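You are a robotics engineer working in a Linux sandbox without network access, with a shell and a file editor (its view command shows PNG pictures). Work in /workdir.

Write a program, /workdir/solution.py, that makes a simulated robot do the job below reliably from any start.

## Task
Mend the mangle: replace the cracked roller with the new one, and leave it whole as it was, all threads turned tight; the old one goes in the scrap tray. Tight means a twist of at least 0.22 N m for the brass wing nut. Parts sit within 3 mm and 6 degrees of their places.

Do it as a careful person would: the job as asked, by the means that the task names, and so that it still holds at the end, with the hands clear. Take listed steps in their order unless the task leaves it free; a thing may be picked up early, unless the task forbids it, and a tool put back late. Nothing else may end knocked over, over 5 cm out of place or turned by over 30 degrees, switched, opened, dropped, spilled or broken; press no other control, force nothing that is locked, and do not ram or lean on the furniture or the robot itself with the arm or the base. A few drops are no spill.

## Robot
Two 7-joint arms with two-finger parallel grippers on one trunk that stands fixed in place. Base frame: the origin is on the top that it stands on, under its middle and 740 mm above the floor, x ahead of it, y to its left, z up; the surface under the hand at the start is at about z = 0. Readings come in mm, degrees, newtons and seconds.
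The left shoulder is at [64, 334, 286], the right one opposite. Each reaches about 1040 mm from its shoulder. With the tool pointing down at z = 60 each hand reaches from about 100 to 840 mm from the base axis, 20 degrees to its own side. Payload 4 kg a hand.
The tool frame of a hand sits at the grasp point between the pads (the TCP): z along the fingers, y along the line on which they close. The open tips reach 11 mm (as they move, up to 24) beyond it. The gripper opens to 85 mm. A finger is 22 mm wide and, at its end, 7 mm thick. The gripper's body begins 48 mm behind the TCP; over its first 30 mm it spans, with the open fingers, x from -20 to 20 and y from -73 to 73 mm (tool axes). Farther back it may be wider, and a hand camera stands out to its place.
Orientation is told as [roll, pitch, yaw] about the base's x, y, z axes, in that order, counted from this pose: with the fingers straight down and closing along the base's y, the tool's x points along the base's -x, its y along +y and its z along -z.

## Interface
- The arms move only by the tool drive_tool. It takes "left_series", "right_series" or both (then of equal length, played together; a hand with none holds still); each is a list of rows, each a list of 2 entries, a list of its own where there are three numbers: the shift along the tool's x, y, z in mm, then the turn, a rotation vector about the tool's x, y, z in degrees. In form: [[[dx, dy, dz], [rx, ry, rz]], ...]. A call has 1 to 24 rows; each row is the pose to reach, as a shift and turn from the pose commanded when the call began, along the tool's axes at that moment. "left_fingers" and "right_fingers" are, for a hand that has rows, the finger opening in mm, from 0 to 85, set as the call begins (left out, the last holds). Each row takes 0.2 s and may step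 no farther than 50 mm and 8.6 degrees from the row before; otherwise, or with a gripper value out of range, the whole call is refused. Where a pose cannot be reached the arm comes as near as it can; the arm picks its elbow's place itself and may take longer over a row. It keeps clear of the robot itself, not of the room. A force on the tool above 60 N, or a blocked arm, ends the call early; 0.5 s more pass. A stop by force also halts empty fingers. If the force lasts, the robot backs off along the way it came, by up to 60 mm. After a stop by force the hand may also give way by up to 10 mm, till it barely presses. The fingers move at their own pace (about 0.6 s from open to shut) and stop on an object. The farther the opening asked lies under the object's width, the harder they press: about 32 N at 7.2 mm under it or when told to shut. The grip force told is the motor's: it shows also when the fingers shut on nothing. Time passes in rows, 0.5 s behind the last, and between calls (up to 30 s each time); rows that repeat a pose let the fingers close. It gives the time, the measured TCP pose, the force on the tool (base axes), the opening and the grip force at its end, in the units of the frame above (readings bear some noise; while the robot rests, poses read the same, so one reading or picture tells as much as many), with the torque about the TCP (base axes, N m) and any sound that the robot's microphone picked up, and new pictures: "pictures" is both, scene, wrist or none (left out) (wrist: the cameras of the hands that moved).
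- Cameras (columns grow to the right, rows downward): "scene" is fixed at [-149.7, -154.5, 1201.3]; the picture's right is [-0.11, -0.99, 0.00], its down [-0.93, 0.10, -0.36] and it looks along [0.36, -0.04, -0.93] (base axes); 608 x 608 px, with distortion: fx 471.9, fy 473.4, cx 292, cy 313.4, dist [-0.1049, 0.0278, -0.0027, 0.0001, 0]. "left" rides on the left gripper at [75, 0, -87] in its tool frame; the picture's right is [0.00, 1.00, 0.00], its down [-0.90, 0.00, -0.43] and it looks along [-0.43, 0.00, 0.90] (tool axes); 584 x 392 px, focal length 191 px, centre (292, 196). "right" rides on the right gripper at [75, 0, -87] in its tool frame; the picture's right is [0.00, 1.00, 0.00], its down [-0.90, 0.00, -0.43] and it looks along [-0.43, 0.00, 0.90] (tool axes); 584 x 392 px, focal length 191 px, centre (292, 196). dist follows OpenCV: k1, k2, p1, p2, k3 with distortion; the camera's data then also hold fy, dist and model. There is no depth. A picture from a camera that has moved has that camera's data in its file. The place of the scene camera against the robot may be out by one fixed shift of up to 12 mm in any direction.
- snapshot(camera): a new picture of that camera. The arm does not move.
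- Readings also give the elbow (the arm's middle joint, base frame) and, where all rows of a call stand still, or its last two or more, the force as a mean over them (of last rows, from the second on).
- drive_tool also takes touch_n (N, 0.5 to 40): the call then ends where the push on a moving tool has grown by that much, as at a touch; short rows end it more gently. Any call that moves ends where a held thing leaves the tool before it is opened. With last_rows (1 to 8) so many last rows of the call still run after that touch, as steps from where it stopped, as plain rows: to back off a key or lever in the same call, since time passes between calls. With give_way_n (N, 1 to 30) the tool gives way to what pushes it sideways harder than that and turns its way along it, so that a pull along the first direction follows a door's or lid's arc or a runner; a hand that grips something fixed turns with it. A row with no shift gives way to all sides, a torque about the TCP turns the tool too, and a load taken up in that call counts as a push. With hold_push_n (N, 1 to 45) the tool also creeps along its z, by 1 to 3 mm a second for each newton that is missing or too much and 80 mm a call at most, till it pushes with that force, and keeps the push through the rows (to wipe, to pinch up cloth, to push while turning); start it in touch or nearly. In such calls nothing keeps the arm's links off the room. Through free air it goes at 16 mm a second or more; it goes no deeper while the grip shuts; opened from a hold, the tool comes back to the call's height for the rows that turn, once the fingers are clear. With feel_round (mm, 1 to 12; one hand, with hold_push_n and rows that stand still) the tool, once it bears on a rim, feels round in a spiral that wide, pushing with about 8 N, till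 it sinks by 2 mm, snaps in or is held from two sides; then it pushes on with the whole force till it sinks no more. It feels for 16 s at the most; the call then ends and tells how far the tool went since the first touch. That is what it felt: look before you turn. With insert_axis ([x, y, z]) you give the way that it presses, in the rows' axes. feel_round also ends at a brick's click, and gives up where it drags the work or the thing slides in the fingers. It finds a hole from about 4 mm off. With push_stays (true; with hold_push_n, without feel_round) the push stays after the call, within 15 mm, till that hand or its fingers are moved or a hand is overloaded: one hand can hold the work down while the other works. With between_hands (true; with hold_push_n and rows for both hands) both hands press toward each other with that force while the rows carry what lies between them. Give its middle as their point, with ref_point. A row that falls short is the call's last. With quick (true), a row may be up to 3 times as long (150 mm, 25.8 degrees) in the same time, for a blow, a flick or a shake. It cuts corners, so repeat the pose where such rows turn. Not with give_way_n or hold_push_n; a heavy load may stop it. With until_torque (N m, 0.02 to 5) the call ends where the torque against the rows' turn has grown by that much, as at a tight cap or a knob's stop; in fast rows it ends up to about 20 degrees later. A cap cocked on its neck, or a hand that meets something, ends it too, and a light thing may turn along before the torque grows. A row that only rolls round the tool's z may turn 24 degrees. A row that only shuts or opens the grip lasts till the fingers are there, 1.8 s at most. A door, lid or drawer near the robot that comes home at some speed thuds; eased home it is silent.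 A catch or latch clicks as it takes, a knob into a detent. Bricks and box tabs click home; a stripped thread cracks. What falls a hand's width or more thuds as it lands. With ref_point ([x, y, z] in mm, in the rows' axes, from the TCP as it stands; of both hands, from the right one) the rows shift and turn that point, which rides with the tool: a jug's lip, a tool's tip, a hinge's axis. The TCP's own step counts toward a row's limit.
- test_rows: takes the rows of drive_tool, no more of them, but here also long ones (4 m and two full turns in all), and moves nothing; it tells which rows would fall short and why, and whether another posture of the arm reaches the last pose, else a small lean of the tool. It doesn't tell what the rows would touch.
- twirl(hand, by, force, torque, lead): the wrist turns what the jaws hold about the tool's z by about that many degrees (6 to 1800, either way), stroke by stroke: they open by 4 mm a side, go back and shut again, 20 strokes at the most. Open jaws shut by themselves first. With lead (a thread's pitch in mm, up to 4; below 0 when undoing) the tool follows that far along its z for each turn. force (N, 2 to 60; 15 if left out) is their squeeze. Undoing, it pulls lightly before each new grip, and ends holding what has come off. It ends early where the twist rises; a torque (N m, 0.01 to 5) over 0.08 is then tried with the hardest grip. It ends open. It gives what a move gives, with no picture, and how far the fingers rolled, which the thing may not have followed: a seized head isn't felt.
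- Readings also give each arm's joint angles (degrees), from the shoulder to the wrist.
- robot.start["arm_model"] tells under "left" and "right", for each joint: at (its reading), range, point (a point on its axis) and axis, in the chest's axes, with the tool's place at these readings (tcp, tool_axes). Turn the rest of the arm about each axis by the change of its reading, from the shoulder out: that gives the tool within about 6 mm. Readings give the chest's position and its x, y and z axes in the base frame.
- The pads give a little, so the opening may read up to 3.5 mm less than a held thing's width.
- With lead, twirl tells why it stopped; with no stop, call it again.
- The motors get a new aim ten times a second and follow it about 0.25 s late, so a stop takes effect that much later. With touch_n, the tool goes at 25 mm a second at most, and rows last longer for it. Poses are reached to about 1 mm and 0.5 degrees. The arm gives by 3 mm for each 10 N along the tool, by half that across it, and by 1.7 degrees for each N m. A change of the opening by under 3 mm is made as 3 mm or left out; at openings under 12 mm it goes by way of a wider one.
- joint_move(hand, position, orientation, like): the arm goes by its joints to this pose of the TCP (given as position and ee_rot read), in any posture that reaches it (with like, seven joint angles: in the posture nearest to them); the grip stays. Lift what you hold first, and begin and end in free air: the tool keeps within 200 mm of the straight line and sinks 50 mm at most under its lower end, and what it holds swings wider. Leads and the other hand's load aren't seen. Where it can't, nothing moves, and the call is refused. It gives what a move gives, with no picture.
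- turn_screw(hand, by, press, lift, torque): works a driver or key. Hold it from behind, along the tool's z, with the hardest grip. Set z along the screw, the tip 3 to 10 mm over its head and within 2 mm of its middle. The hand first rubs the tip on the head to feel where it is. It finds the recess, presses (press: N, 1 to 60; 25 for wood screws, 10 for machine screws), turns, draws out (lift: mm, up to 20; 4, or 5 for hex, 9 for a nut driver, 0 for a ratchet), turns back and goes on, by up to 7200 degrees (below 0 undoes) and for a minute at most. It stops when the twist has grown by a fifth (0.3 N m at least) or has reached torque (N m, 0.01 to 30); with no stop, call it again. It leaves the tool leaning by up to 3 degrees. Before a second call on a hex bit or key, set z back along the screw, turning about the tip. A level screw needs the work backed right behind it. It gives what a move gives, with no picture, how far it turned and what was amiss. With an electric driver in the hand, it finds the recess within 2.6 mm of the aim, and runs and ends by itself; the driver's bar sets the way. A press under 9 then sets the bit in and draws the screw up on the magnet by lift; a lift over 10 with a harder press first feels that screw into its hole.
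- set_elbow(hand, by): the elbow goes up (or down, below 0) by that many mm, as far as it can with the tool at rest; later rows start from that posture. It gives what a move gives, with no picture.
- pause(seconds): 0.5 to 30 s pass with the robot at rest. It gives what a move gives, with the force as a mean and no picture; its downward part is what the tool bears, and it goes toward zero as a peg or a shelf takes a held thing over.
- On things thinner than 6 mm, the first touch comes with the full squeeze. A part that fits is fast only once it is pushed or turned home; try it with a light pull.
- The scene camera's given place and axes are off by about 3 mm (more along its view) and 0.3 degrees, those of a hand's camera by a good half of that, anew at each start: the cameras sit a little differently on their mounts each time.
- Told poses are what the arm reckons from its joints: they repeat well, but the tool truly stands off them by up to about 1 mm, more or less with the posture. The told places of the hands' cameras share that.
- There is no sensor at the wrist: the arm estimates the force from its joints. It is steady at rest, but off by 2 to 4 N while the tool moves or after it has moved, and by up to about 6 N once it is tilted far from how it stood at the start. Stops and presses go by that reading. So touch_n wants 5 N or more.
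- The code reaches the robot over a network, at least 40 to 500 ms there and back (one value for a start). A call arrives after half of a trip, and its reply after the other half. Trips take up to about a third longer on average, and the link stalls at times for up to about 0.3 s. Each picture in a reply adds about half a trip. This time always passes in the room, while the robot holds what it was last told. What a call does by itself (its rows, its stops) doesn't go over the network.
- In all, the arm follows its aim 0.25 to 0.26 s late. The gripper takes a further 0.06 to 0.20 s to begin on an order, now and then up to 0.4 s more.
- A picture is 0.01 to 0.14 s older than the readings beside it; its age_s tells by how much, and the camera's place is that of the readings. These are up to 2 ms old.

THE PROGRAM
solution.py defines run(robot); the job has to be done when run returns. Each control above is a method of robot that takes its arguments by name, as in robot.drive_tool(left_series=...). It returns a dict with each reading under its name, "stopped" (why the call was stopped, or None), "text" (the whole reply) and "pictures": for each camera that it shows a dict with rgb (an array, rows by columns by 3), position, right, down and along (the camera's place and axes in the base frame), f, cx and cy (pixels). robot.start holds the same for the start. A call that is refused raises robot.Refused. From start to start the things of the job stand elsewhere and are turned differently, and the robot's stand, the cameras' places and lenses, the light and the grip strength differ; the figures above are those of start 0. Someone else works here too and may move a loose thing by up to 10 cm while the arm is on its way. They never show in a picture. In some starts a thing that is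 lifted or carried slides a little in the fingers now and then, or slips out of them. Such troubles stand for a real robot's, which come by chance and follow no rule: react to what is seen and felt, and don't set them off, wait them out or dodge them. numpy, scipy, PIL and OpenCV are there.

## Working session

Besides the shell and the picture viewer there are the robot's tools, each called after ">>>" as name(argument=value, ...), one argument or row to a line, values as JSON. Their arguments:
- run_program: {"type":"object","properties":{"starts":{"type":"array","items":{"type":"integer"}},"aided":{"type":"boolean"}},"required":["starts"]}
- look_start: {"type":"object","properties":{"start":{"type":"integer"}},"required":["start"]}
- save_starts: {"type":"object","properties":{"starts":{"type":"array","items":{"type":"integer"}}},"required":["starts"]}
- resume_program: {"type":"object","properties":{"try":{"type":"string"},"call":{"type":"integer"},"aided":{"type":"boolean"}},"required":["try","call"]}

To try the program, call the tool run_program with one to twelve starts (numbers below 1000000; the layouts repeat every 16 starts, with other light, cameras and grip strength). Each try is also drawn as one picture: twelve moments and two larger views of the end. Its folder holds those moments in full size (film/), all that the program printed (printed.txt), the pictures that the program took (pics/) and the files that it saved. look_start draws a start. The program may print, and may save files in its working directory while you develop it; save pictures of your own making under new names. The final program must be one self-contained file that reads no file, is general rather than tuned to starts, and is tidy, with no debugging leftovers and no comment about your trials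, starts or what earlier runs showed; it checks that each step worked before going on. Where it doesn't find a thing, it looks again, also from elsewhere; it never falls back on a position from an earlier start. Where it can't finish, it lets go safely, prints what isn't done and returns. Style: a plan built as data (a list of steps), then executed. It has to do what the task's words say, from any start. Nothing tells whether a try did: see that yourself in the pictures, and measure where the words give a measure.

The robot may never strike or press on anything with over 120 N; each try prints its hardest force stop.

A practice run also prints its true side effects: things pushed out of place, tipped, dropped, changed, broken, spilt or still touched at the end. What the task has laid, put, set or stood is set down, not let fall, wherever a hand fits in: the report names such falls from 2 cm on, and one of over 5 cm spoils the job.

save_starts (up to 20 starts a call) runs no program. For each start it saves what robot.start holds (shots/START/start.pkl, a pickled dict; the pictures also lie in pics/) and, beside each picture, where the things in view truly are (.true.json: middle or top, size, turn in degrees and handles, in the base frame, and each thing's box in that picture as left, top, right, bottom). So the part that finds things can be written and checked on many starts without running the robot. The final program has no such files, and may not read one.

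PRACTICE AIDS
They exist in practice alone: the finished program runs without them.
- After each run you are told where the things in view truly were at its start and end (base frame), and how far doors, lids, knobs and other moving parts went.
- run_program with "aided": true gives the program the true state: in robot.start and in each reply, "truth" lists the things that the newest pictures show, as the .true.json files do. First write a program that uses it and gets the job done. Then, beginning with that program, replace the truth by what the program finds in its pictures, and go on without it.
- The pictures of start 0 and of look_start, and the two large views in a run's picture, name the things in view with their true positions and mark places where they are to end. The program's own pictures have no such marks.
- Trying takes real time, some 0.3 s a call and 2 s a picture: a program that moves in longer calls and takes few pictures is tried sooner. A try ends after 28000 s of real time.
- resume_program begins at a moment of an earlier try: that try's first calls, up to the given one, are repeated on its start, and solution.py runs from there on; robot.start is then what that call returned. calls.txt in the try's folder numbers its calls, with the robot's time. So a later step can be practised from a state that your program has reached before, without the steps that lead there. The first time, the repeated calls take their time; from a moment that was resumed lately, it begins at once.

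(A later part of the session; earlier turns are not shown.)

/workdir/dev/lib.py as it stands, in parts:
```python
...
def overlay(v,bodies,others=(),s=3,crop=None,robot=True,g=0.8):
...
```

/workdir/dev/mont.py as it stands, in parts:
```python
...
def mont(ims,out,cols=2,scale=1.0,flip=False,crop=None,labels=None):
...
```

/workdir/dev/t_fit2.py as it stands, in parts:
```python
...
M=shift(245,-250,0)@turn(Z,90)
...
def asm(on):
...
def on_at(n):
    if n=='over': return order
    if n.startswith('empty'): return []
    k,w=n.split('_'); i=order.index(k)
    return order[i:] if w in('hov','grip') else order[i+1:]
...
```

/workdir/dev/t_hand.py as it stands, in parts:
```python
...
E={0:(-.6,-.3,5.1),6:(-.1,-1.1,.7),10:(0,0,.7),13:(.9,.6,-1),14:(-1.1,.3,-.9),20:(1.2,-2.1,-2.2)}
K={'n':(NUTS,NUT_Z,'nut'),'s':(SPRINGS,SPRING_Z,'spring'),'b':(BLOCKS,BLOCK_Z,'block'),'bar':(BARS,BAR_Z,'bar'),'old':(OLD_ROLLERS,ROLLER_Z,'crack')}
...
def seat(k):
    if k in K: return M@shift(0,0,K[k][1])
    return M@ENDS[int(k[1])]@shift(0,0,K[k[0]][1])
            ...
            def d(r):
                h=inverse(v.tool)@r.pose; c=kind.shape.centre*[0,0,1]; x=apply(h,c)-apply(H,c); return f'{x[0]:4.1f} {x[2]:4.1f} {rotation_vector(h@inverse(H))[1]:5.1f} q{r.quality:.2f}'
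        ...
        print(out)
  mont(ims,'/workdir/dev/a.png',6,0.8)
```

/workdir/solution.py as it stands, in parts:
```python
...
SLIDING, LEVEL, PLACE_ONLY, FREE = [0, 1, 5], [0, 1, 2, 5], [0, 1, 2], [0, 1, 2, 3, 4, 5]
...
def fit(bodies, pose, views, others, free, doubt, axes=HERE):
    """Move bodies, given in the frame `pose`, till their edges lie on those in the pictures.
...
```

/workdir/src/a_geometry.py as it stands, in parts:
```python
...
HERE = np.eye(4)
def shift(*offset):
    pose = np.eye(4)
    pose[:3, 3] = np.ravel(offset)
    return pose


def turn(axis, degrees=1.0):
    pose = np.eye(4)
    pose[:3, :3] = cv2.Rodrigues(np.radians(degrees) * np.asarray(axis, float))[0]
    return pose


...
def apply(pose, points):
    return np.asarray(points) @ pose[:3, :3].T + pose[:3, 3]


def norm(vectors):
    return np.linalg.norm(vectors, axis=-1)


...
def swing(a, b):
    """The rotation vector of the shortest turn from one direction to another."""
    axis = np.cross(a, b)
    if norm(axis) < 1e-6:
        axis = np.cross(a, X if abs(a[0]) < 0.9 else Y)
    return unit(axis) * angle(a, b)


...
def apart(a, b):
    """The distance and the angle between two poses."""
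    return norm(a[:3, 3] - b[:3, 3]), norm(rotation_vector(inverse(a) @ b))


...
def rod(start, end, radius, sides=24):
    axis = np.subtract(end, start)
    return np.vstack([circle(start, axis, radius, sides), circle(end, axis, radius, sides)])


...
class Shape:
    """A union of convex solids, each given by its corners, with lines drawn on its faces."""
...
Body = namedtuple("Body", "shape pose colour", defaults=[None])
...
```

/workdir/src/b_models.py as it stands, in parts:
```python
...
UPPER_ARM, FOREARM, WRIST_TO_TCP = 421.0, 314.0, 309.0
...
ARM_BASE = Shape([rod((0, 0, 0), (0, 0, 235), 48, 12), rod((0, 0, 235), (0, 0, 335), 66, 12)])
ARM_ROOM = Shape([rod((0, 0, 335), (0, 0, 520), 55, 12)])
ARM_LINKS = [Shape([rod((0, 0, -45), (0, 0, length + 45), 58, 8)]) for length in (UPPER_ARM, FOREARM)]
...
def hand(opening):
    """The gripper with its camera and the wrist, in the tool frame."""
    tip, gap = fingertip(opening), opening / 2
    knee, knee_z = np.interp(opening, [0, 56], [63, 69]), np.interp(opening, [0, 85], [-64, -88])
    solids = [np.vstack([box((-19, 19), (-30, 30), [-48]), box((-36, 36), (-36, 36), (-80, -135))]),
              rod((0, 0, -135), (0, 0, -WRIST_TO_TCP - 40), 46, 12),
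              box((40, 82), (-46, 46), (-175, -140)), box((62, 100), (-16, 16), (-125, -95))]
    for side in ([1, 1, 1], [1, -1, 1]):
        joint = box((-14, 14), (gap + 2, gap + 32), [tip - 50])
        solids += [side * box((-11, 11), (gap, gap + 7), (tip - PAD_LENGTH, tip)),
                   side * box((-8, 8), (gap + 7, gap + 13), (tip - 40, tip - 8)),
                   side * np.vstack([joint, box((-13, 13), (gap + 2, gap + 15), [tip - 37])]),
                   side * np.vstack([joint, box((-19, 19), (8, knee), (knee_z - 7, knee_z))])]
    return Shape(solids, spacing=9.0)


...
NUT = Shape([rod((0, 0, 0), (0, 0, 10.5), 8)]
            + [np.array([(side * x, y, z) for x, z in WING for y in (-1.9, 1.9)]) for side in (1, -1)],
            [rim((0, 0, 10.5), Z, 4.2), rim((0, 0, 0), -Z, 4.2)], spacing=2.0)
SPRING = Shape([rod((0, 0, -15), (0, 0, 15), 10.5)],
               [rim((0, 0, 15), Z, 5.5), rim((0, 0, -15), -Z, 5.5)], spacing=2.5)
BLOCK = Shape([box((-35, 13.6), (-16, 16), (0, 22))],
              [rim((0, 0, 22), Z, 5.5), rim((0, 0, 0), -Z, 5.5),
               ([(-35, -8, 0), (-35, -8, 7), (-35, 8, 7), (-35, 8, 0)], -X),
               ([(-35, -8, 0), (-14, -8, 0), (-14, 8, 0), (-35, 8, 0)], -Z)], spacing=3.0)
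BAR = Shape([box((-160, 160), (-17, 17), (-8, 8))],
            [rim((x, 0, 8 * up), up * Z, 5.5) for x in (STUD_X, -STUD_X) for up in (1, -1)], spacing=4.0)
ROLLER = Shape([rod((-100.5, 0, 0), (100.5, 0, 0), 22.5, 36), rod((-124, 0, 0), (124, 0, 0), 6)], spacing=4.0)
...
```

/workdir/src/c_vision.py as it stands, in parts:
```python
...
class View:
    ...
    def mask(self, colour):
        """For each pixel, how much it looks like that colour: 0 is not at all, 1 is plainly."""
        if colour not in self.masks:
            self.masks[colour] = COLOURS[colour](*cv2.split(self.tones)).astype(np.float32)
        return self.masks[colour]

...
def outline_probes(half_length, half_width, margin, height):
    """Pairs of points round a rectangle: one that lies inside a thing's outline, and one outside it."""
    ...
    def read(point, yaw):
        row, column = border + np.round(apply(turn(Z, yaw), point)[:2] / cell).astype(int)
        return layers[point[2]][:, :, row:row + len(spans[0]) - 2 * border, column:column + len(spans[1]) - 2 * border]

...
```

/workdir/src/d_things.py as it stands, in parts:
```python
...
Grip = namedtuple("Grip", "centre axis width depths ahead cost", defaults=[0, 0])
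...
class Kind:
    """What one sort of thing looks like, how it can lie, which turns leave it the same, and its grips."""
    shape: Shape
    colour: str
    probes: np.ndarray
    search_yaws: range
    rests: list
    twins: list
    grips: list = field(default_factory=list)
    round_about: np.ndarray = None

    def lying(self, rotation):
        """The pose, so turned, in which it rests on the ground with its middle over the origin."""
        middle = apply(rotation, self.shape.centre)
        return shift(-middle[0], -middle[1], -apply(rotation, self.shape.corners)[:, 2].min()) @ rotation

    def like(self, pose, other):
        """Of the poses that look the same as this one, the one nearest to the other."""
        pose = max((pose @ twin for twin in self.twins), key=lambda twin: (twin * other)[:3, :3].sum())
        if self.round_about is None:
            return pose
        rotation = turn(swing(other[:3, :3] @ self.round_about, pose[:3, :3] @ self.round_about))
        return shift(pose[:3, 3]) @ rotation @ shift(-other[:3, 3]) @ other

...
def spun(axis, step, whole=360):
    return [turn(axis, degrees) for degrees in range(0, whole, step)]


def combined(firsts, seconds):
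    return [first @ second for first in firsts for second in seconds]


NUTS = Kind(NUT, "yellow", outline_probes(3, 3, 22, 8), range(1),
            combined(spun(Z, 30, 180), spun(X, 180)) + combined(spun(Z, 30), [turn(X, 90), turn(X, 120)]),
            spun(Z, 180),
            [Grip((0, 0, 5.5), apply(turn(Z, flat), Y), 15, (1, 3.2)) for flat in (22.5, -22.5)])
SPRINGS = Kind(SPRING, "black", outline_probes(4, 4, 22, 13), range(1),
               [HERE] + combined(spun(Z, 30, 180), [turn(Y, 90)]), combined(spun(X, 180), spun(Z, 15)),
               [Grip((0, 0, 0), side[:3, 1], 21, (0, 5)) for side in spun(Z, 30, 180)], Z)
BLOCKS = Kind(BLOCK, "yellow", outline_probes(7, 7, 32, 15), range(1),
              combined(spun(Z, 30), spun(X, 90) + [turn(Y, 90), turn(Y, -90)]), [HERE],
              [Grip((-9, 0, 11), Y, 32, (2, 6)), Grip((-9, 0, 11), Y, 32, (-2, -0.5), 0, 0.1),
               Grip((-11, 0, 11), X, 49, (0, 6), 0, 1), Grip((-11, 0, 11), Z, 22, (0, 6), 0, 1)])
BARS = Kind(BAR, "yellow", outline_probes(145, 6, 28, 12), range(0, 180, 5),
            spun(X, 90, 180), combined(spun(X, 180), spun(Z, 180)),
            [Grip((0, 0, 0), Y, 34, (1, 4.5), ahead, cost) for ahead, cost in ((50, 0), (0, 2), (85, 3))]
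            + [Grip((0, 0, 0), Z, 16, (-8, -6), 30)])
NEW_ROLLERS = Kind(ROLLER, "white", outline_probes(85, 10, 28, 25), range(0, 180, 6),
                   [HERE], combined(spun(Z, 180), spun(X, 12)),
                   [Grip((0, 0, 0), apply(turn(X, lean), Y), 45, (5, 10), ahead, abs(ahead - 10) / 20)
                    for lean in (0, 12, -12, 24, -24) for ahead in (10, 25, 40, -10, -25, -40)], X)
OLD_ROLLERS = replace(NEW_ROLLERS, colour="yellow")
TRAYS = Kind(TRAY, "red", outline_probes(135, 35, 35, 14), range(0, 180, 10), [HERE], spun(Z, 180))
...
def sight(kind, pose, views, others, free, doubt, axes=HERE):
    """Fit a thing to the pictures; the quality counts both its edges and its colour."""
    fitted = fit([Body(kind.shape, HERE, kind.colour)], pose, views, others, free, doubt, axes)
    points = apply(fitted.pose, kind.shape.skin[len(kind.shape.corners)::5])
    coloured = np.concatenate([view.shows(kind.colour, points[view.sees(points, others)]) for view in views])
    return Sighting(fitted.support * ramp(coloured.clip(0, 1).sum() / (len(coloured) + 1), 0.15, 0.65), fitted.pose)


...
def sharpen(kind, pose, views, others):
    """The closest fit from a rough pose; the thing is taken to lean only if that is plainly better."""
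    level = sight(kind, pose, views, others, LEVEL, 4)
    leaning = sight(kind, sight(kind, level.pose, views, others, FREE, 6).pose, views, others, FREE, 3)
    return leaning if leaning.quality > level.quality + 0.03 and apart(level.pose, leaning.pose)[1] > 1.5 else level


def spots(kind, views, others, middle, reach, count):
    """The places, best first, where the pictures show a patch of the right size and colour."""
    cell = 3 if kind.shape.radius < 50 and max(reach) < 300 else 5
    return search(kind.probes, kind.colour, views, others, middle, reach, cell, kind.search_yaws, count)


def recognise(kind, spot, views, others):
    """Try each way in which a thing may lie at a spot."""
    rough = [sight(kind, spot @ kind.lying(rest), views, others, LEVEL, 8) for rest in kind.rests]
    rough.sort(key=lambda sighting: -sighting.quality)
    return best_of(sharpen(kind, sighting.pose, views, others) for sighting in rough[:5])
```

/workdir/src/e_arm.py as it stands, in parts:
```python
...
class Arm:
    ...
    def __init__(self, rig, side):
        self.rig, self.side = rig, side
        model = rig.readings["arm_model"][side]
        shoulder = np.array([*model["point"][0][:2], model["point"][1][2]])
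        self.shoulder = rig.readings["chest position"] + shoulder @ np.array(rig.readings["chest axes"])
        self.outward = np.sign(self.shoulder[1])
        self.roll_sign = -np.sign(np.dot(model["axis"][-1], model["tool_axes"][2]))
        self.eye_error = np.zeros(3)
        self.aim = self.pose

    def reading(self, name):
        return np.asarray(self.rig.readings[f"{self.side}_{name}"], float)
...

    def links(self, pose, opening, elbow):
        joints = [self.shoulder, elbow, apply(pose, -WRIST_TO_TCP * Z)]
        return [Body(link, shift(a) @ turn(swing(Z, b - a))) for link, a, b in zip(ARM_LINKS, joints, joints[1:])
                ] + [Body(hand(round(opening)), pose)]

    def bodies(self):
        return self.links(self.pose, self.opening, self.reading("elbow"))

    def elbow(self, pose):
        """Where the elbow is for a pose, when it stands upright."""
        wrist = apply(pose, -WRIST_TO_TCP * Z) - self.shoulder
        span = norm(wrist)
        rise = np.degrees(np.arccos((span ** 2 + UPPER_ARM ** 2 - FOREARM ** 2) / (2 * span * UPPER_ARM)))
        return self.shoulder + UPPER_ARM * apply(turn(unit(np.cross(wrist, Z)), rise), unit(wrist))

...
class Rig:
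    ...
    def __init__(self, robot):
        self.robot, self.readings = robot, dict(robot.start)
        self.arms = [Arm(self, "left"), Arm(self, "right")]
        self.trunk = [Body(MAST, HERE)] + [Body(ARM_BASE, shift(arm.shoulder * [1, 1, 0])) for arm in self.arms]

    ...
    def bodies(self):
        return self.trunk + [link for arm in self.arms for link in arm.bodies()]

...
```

```bash
cd /workdir; python - <<'E'
p='src/e_arm.py'; s=open(p).read()
a=s.index('    def links(self, pose'); b=s.index('    def elbow(')
s=s[:a]+'''    def bodies(self):
        joints = [self.shoulder, self.reading("elbow"), apply(self.pose, -WRIST_TO_TCP * Z)]
        return [Body(link, shift(a) @ turn(swing(Z, b - a))) for link, a, b in zip(ARM_LINKS, joints, joints[1:])
                ] + [Body(hand(round(self.opening)), self.pose)]

'''+s[b:]
s=s.replace('''        self.aim = self.pose

    def reading''','''        self.aim, self.parked = self.pose, self.bodies()

    def reading''')
s=s.replace('''        self.outward = np.sign(self.shoulder[1])
''','''        self.foot, self.outward = shift(*self.shoulder[:2], 0), np.sign(self.shoulder[1])
''')
s=s.replace("Body(ARM_BASE, shift(arm.shoulder * [1, 1, 0]))","Body(ARM_BASE, arm.foot)")
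open(p,'w').write(s)

p='src/b_models.py'; s=open(p).read()
s=s.replace("ARM_ROOM = Shape([rod((0, 0, 335), (0, 0, 520), 55, 12)])","ARM_ROOM = Shape([rod((0, 0, 0), (0, 0, 520), 50, 12)])")
s=s.replace("rod((0, 0, -135), (0, 0, -WRIST_TO_TCP - 40), 46, 12),","rod((0, 0, -135), (0, 0, -265), 46, 12), rod((0, 0, -265), (0, 0, -WRIST_TO_TCP - 45), 60, 12),")
open(p,'w').write(s)

p='src/d_things.py'; s=open(p).read()
s=s.replace('''    """What one sort of thing looks like, how it can lie, which turns leave it the same, and its grips."""''','''    """What one sort of thing looks like and how it can be handled.

    `rests` are the ways it can lie, upright first; from the leans in `settling` it drops upright.
    `twins` are the turns that leave it the same, as does any turn about `round_about`.
    """''')
s=s.replace('''    round_about: np.ndarray = None

''','''    round_about: np.ndarray = None
    settling: list = field(default_factory=list)

''')
a=s.index('NUTS = Kind('); b=s.index('OLD_ROLLERS =')
s=s[:a]+'''NUTS = Kind(NUT, "yellow", outline_probes(3, 3, 22, 8), range(1),
            [HERE] + [turn(X, 90) @ turn(Z, sag) for sag in (17, -17)], spun(Z, 180),
            [Grip((0, 0, 5.5), apply(turn(Z, flat), Y), 15, (1, 3.2)) for flat in (22.5, -22.5)]
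            + [Grip((0, 0, 15), apply(turn(Z, sag), X), 40, (4, 9), 0, 5) for sag in (17, -17)],
            settling=[turn(X, 20), turn(X, -20)])
SPRINGS = Kind(SPRING, "black", outline_probes(4, 4, 22, 13), range(1),
               [HERE, turn(Y, 90)], combined(spun(X, 180), spun(Z, 30)),
               [Grip((0, 0, 0), side[:3, 1], 21, (0, 5)) for side in spun(Z, 30, 180)], Z)
BLOCKS = Kind(BLOCK, "yellow", outline_probes(7, 7, 32, 15), range(1),
              spun(X, 90) + [turn(Y, 90), turn(Y, -90)], [HERE],
              [Grip((-9, 0, 11), Y, 32, (1, 6)), Grip((-9, 0, 11), Y, 32, (-2, -0.5), 0, 0.1),
               Grip((-10.7, 0, 11), X, 49, (0, 6), 0, 2), Grip((-11, 0, 11), Z, 22, (0, 6), 0, 2)])
BARS = Kind(BAR, "yellow", outline_probes(145, 6, 28, 12), range(0, 180, 5),
            spun(X, 90, 180), combined(spun(X, 180), spun(Z, 180)),
            [Grip((0, 0, 0), Y, 34, (1, 4.5), ahead, cost) for ahead, cost in ((45, 0), (0, 2), (85, 3))]
            + [Grip((0, 0, 0), Z, 16, (-8, -6))], settling=[turn(X, 50), turn(X, -50)])
NEW_ROLLERS = Kind(ROLLER, "white", outline_probes(85, 10, 28, 25), range(0, 180, 6), [HERE], spun(Z, 180),
                   [Grip((0, 0, 0), apply(turn(X, lean), Y), 45, (5, 10), ahead, abs(ahead - 8) / 20)
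                    for lean in (0, 12, -12, 24, -24) for ahead in (8, 25, 42, -8, -25, -42)], X)
'''+s[b:]
s=s.replace('''    rough = [sight(kind, spot @ kind.lying(rest), views, others, LEVEL, 8) for rest in kind.rests]
''','''    rests = combined(spun(Z, 30), kind.rests) if len(kind.search_yaws) == 1 else kind.rests
    rough = [sight(kind, spot @ kind.lying(rest), views, others, SLIDING, 8) for rest in rests]
''')
open(p,'w').write(s)
E
cat > dev/t_q.py <<'E'
import sys; sys.path.insert(0,'/workdir/dev')
from t_hand import *
# quality of present vs absent parts in the seat, and of parts on the bench
for k in ('n0','n1','bar','s0','s1','b1','b0','old'):
    kind,_,nm=K.get(k) or K[k[0]]; out=k.ljust(4)
    for s,e in E.items():
        v=lv(f'010_start{s}/{k}_hov',-np.array(e)); O=[Body(b.shape,M@b.pose) for b in asm([o for o in on_at(k+'_hov') if o!=k])]
        r=sharpen(kind,seat(k)@shift(1,-1,0),[v],O); d=apart(kind.like(r.pose,seat(k)),seat(k))
        later={'n0':'bar_hov','n1':'n1_held','bar':'s0_hov','s0':'b0_hov','s1':'b1_hov','b1':'empty2','b0':'empty0','old':'empty0'}[k]
        v=lv(f'010_start{s}/{later}',-np.array(e)); O=[Body(b.shape,M@b.pose) for b in asm(on_at(later))]
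        a=sharpen(kind,seat(k),[v],O)
        out+=f' | {r.quality:.2f} {d[0]:3.1f} {d[1]:2.0f} abs {a.quality:.2f}'
    print(out)
print('bench')
for k in ('n0','bar','s0','b0','old'):
    kind,_,nm=K.get(k) or K[k[0]]; out=k.ljust(4)
    for s,e in E.items():
        V=[lv(f'010_start{s}/{k}_{w}',-np.array(e)) for w in ('left','open')]
        t=min([t for t in V[0].truth if nm in t['name'] and 'centre' in t],key=lambda t:norm(t['centre']-V[1].tool[:3,3]))
        T=shift(t['centre'])@turn(Z,t['yaw'])@shift(-kind.shape.centre)
        t0=time.time(); r=sharpen(kind,T@shift(1,-1,0),V,[]); d=apart(kind.like(r.pose,T),T)
        sp=spots(kind,V,[],np.append(T[:2,3]+40,0),(130,130),3); i=int(np.argmin([norm(p[:2,3]-t['centre'][:2]) for _,p in sp])) if sp else -1
        out+=f' | {r.quality:.2f} {d[0]:3.1f} {d[1]:2.0f}'
        if sp: r=recognise(kind,sp[i][1],V,[]); d=apart(kind.like(r.pose,T),T); out+=f' sp{i} {sp[i][0]:.1f} {r.quality:.2f} {d[0]:3.1f} {d[1]:2.0f}'
    print(out,round(time.time()-t0,1))
E
python dev/t_q.py
```

```text
n0   | 0.40 0.8  0 abs 0.00 | 0.50 1.0  0 abs 0.00 | 0.49 1.0  0 abs 0.00 | 0.50 1.7  0 abs 0.00 | 0.43 0.4  1 abs 0.00 | 0.50 1.7  0 abs 0.00
n1   | 0.43 1.0  0 abs 0.15 | 0.48 0.9  0 abs 0.20 | 0.44 1.0  1 abs 0.20 | 0.39 1.8  0 abs 0.16 | 0.40 1.1  0 abs 0.16 | 0.44 1.1  0 abs 0.18
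bar  | 0.81 1.8  0 abs 0.56 | 0.83 2.2  0 abs 0.60 | 0.82 0.9  0 abs 0.61 | 0.80 0.4  0 abs 0.57 | 0.80 0.8  0 abs 0.58 | 0.82 0.9  0 abs 0.56
s0   | 0.06 1.3  0 abs 0.00 | 0.11 1.6  3 abs 0.00 | 0.09 1.4  0 abs 0.00 | 0.10 2.0  0 abs 0.00 | 0.14 1.6  0 abs 0.00 | 0.03 0.5  0 abs 0.00
s1   | 0.22 2.7  2 abs 0.12 | 0.43 0.2  0 abs 0.00 | 0.22 1.0  0 abs 0.00 | 0.19 2.5  0 abs 0.00 | 0.21 1.6  0 abs 0.00 | 0.24 1.2  1 abs 0.00
b1   | 0.67 0.9  0 abs 0.00 | 0.77 1.4  0 abs 0.00 | 0.77 1.1  0 abs 0.00 | 0.77 1.9  0 abs 0.00 | 0.75 1.7  1 abs 0.61 | 0.80 0.7  0 abs 0.00
b0   | 0.74 1.6  0 abs 0.00 | 0.64 0.5  0 abs 0.00 | 0.71 0.6  0 abs 0.00 | 0.73 2.3  0 abs 0.00 | 0.70 2.9  0 abs 0.00 | 0.72 1.0  0 abs 0.00
old  | 0.80 4.5  0 abs 0.00 | 0.80 2.0  0 abs 0.00 | 0.80 3.4  0 abs 0.00 | 0.79 4.9  0 abs 0.00 | 0.74 4.4  0 abs 0.00 | 0.80 2.5  0 abs 0.00
bench
n0   | 0.62 1.0  0 sp0 0.8 0.63 1.0  0 | 0.70 1.2  0 sp1 0.8 0.70 1.2  0 | 0.63 0.8  0 sp0 0.8 0.64 0.8  0 | 0.58 1.0  0 sp0 0.9 0.58 0.9  0 | 0.54 1.4  1 sp0 0.9 0.55 1.3  1 | 0.63 0.9  0 sp0 0.8 0.63 0.9  0 0.7
bar  | 0.84 1.3  0 sp0 0.9 0.84 1.3  0 | 0.85 2.2  1 sp1 0.9 0.85 2.1  1 | 0.83 0.9  0 sp0 0.9 0.83 0.9  0 | 0.81 1.0  0 sp0 0.9 0.81 1.0  0 | 0.83 1.7  1 sp0 0.9 0.83 1.7  1 | 0.74 2.0  0 sp0 0.9 0.74 1.9  0 0.2
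s0   | 0.62 1.1  0 sp0 0.9 0.62 1.1  0 | 0.64 0.9  0 sp0 0.9 0.64 0.9  0 | 0.62 0.1  0 sp0 0.9 0.62 0.1  0 | 0.59 0.8  0 sp0 0.9 0.60 0.8  0 | 0.58 1.0  0 sp0 0.9 0.57 1.0  0 | 0.64 0.4  0 sp0 0.9 0.64 0.4  0 0.4
b0   | 0.78 1.1  0 sp0 0.9 0.78 1.1  0 | 0.75 1.4  0 sp0 0.9 0.75 1.4  0 | 0.77 0.7  0 sp0 0.9 0.77 0.7  0 | 0.74 0.7  0 sp0 0.9 0.74 0.7  0 | 0.73 2.1  1 sp0 0.9 0.74 2.1  1 | 0.74 0.9  0 sp0 0.9 0.75 0.9  0 1.1
old  | 0.67 0.9  0 sp0 0.9 0.67 0.9  0 | 0.70 1.7  0 sp0 0.8 0.70 1.7  0 | 0.64 1.6  0 sp0 0.8 0.64 1.7  0 | 0.66 1.1  0 sp0 0.8 0.66 1.1  0 | 0.61 1.4  3 sp0 0.8 0.61 1.4  3 | 0.58 1.7  0 sp0 0.8 0.58 1.8  0 0.2
```

```bash
cd /workdir; ls src; cat > /tmp/t.py <<'E'
import sys; sys.path.insert(0,'/workdir/dev')
from t_hand import *
ims=[]
for k in ('s0','s1'):
    kind,_,nm=K.get(k) or K[k[0]]
    for mode in (0,1):
      for s,e in E.items():
        v=lv(f'010_start{s}/{k}_hov',-np.array(e)); O=[Body(b.shape,M@b.pose) for b in asm([o for o in on_at(k+'_hov') if o!=k])]
        f=fit([Body(kind.shape,HERE,kind.colour)],seat(k),[v],O,LEVEL,4)
        if mode: m=v.mask('black'); v.rgb=np.repeat((m*255).astype(np.uint8)[...,None],3,2); print(k,s,round(f.support,2),end='; ')
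        ims.append(overlay(v,[Body(kind.shape,f.pose)],O,s=4,crop=30,g=0.7))
mont(ims,'/workdir/dev/a.png',6,0.8)
E
python /tmp/t.py
```

```text
a_geometry.py
b_models.py
c_vision.py
d_things.py
e_arm.py
f_scene.py
s0 0 0.61; s0 6 0.58; s0 10 0.63; s0 13 0.6; s0 14 0.59; s0 20 0.62; s1 0 0.65; s1 6 0.68; s1 10 0.66; s1 13 0.59; s1 14 0.6; s1 20 0.66; 
```

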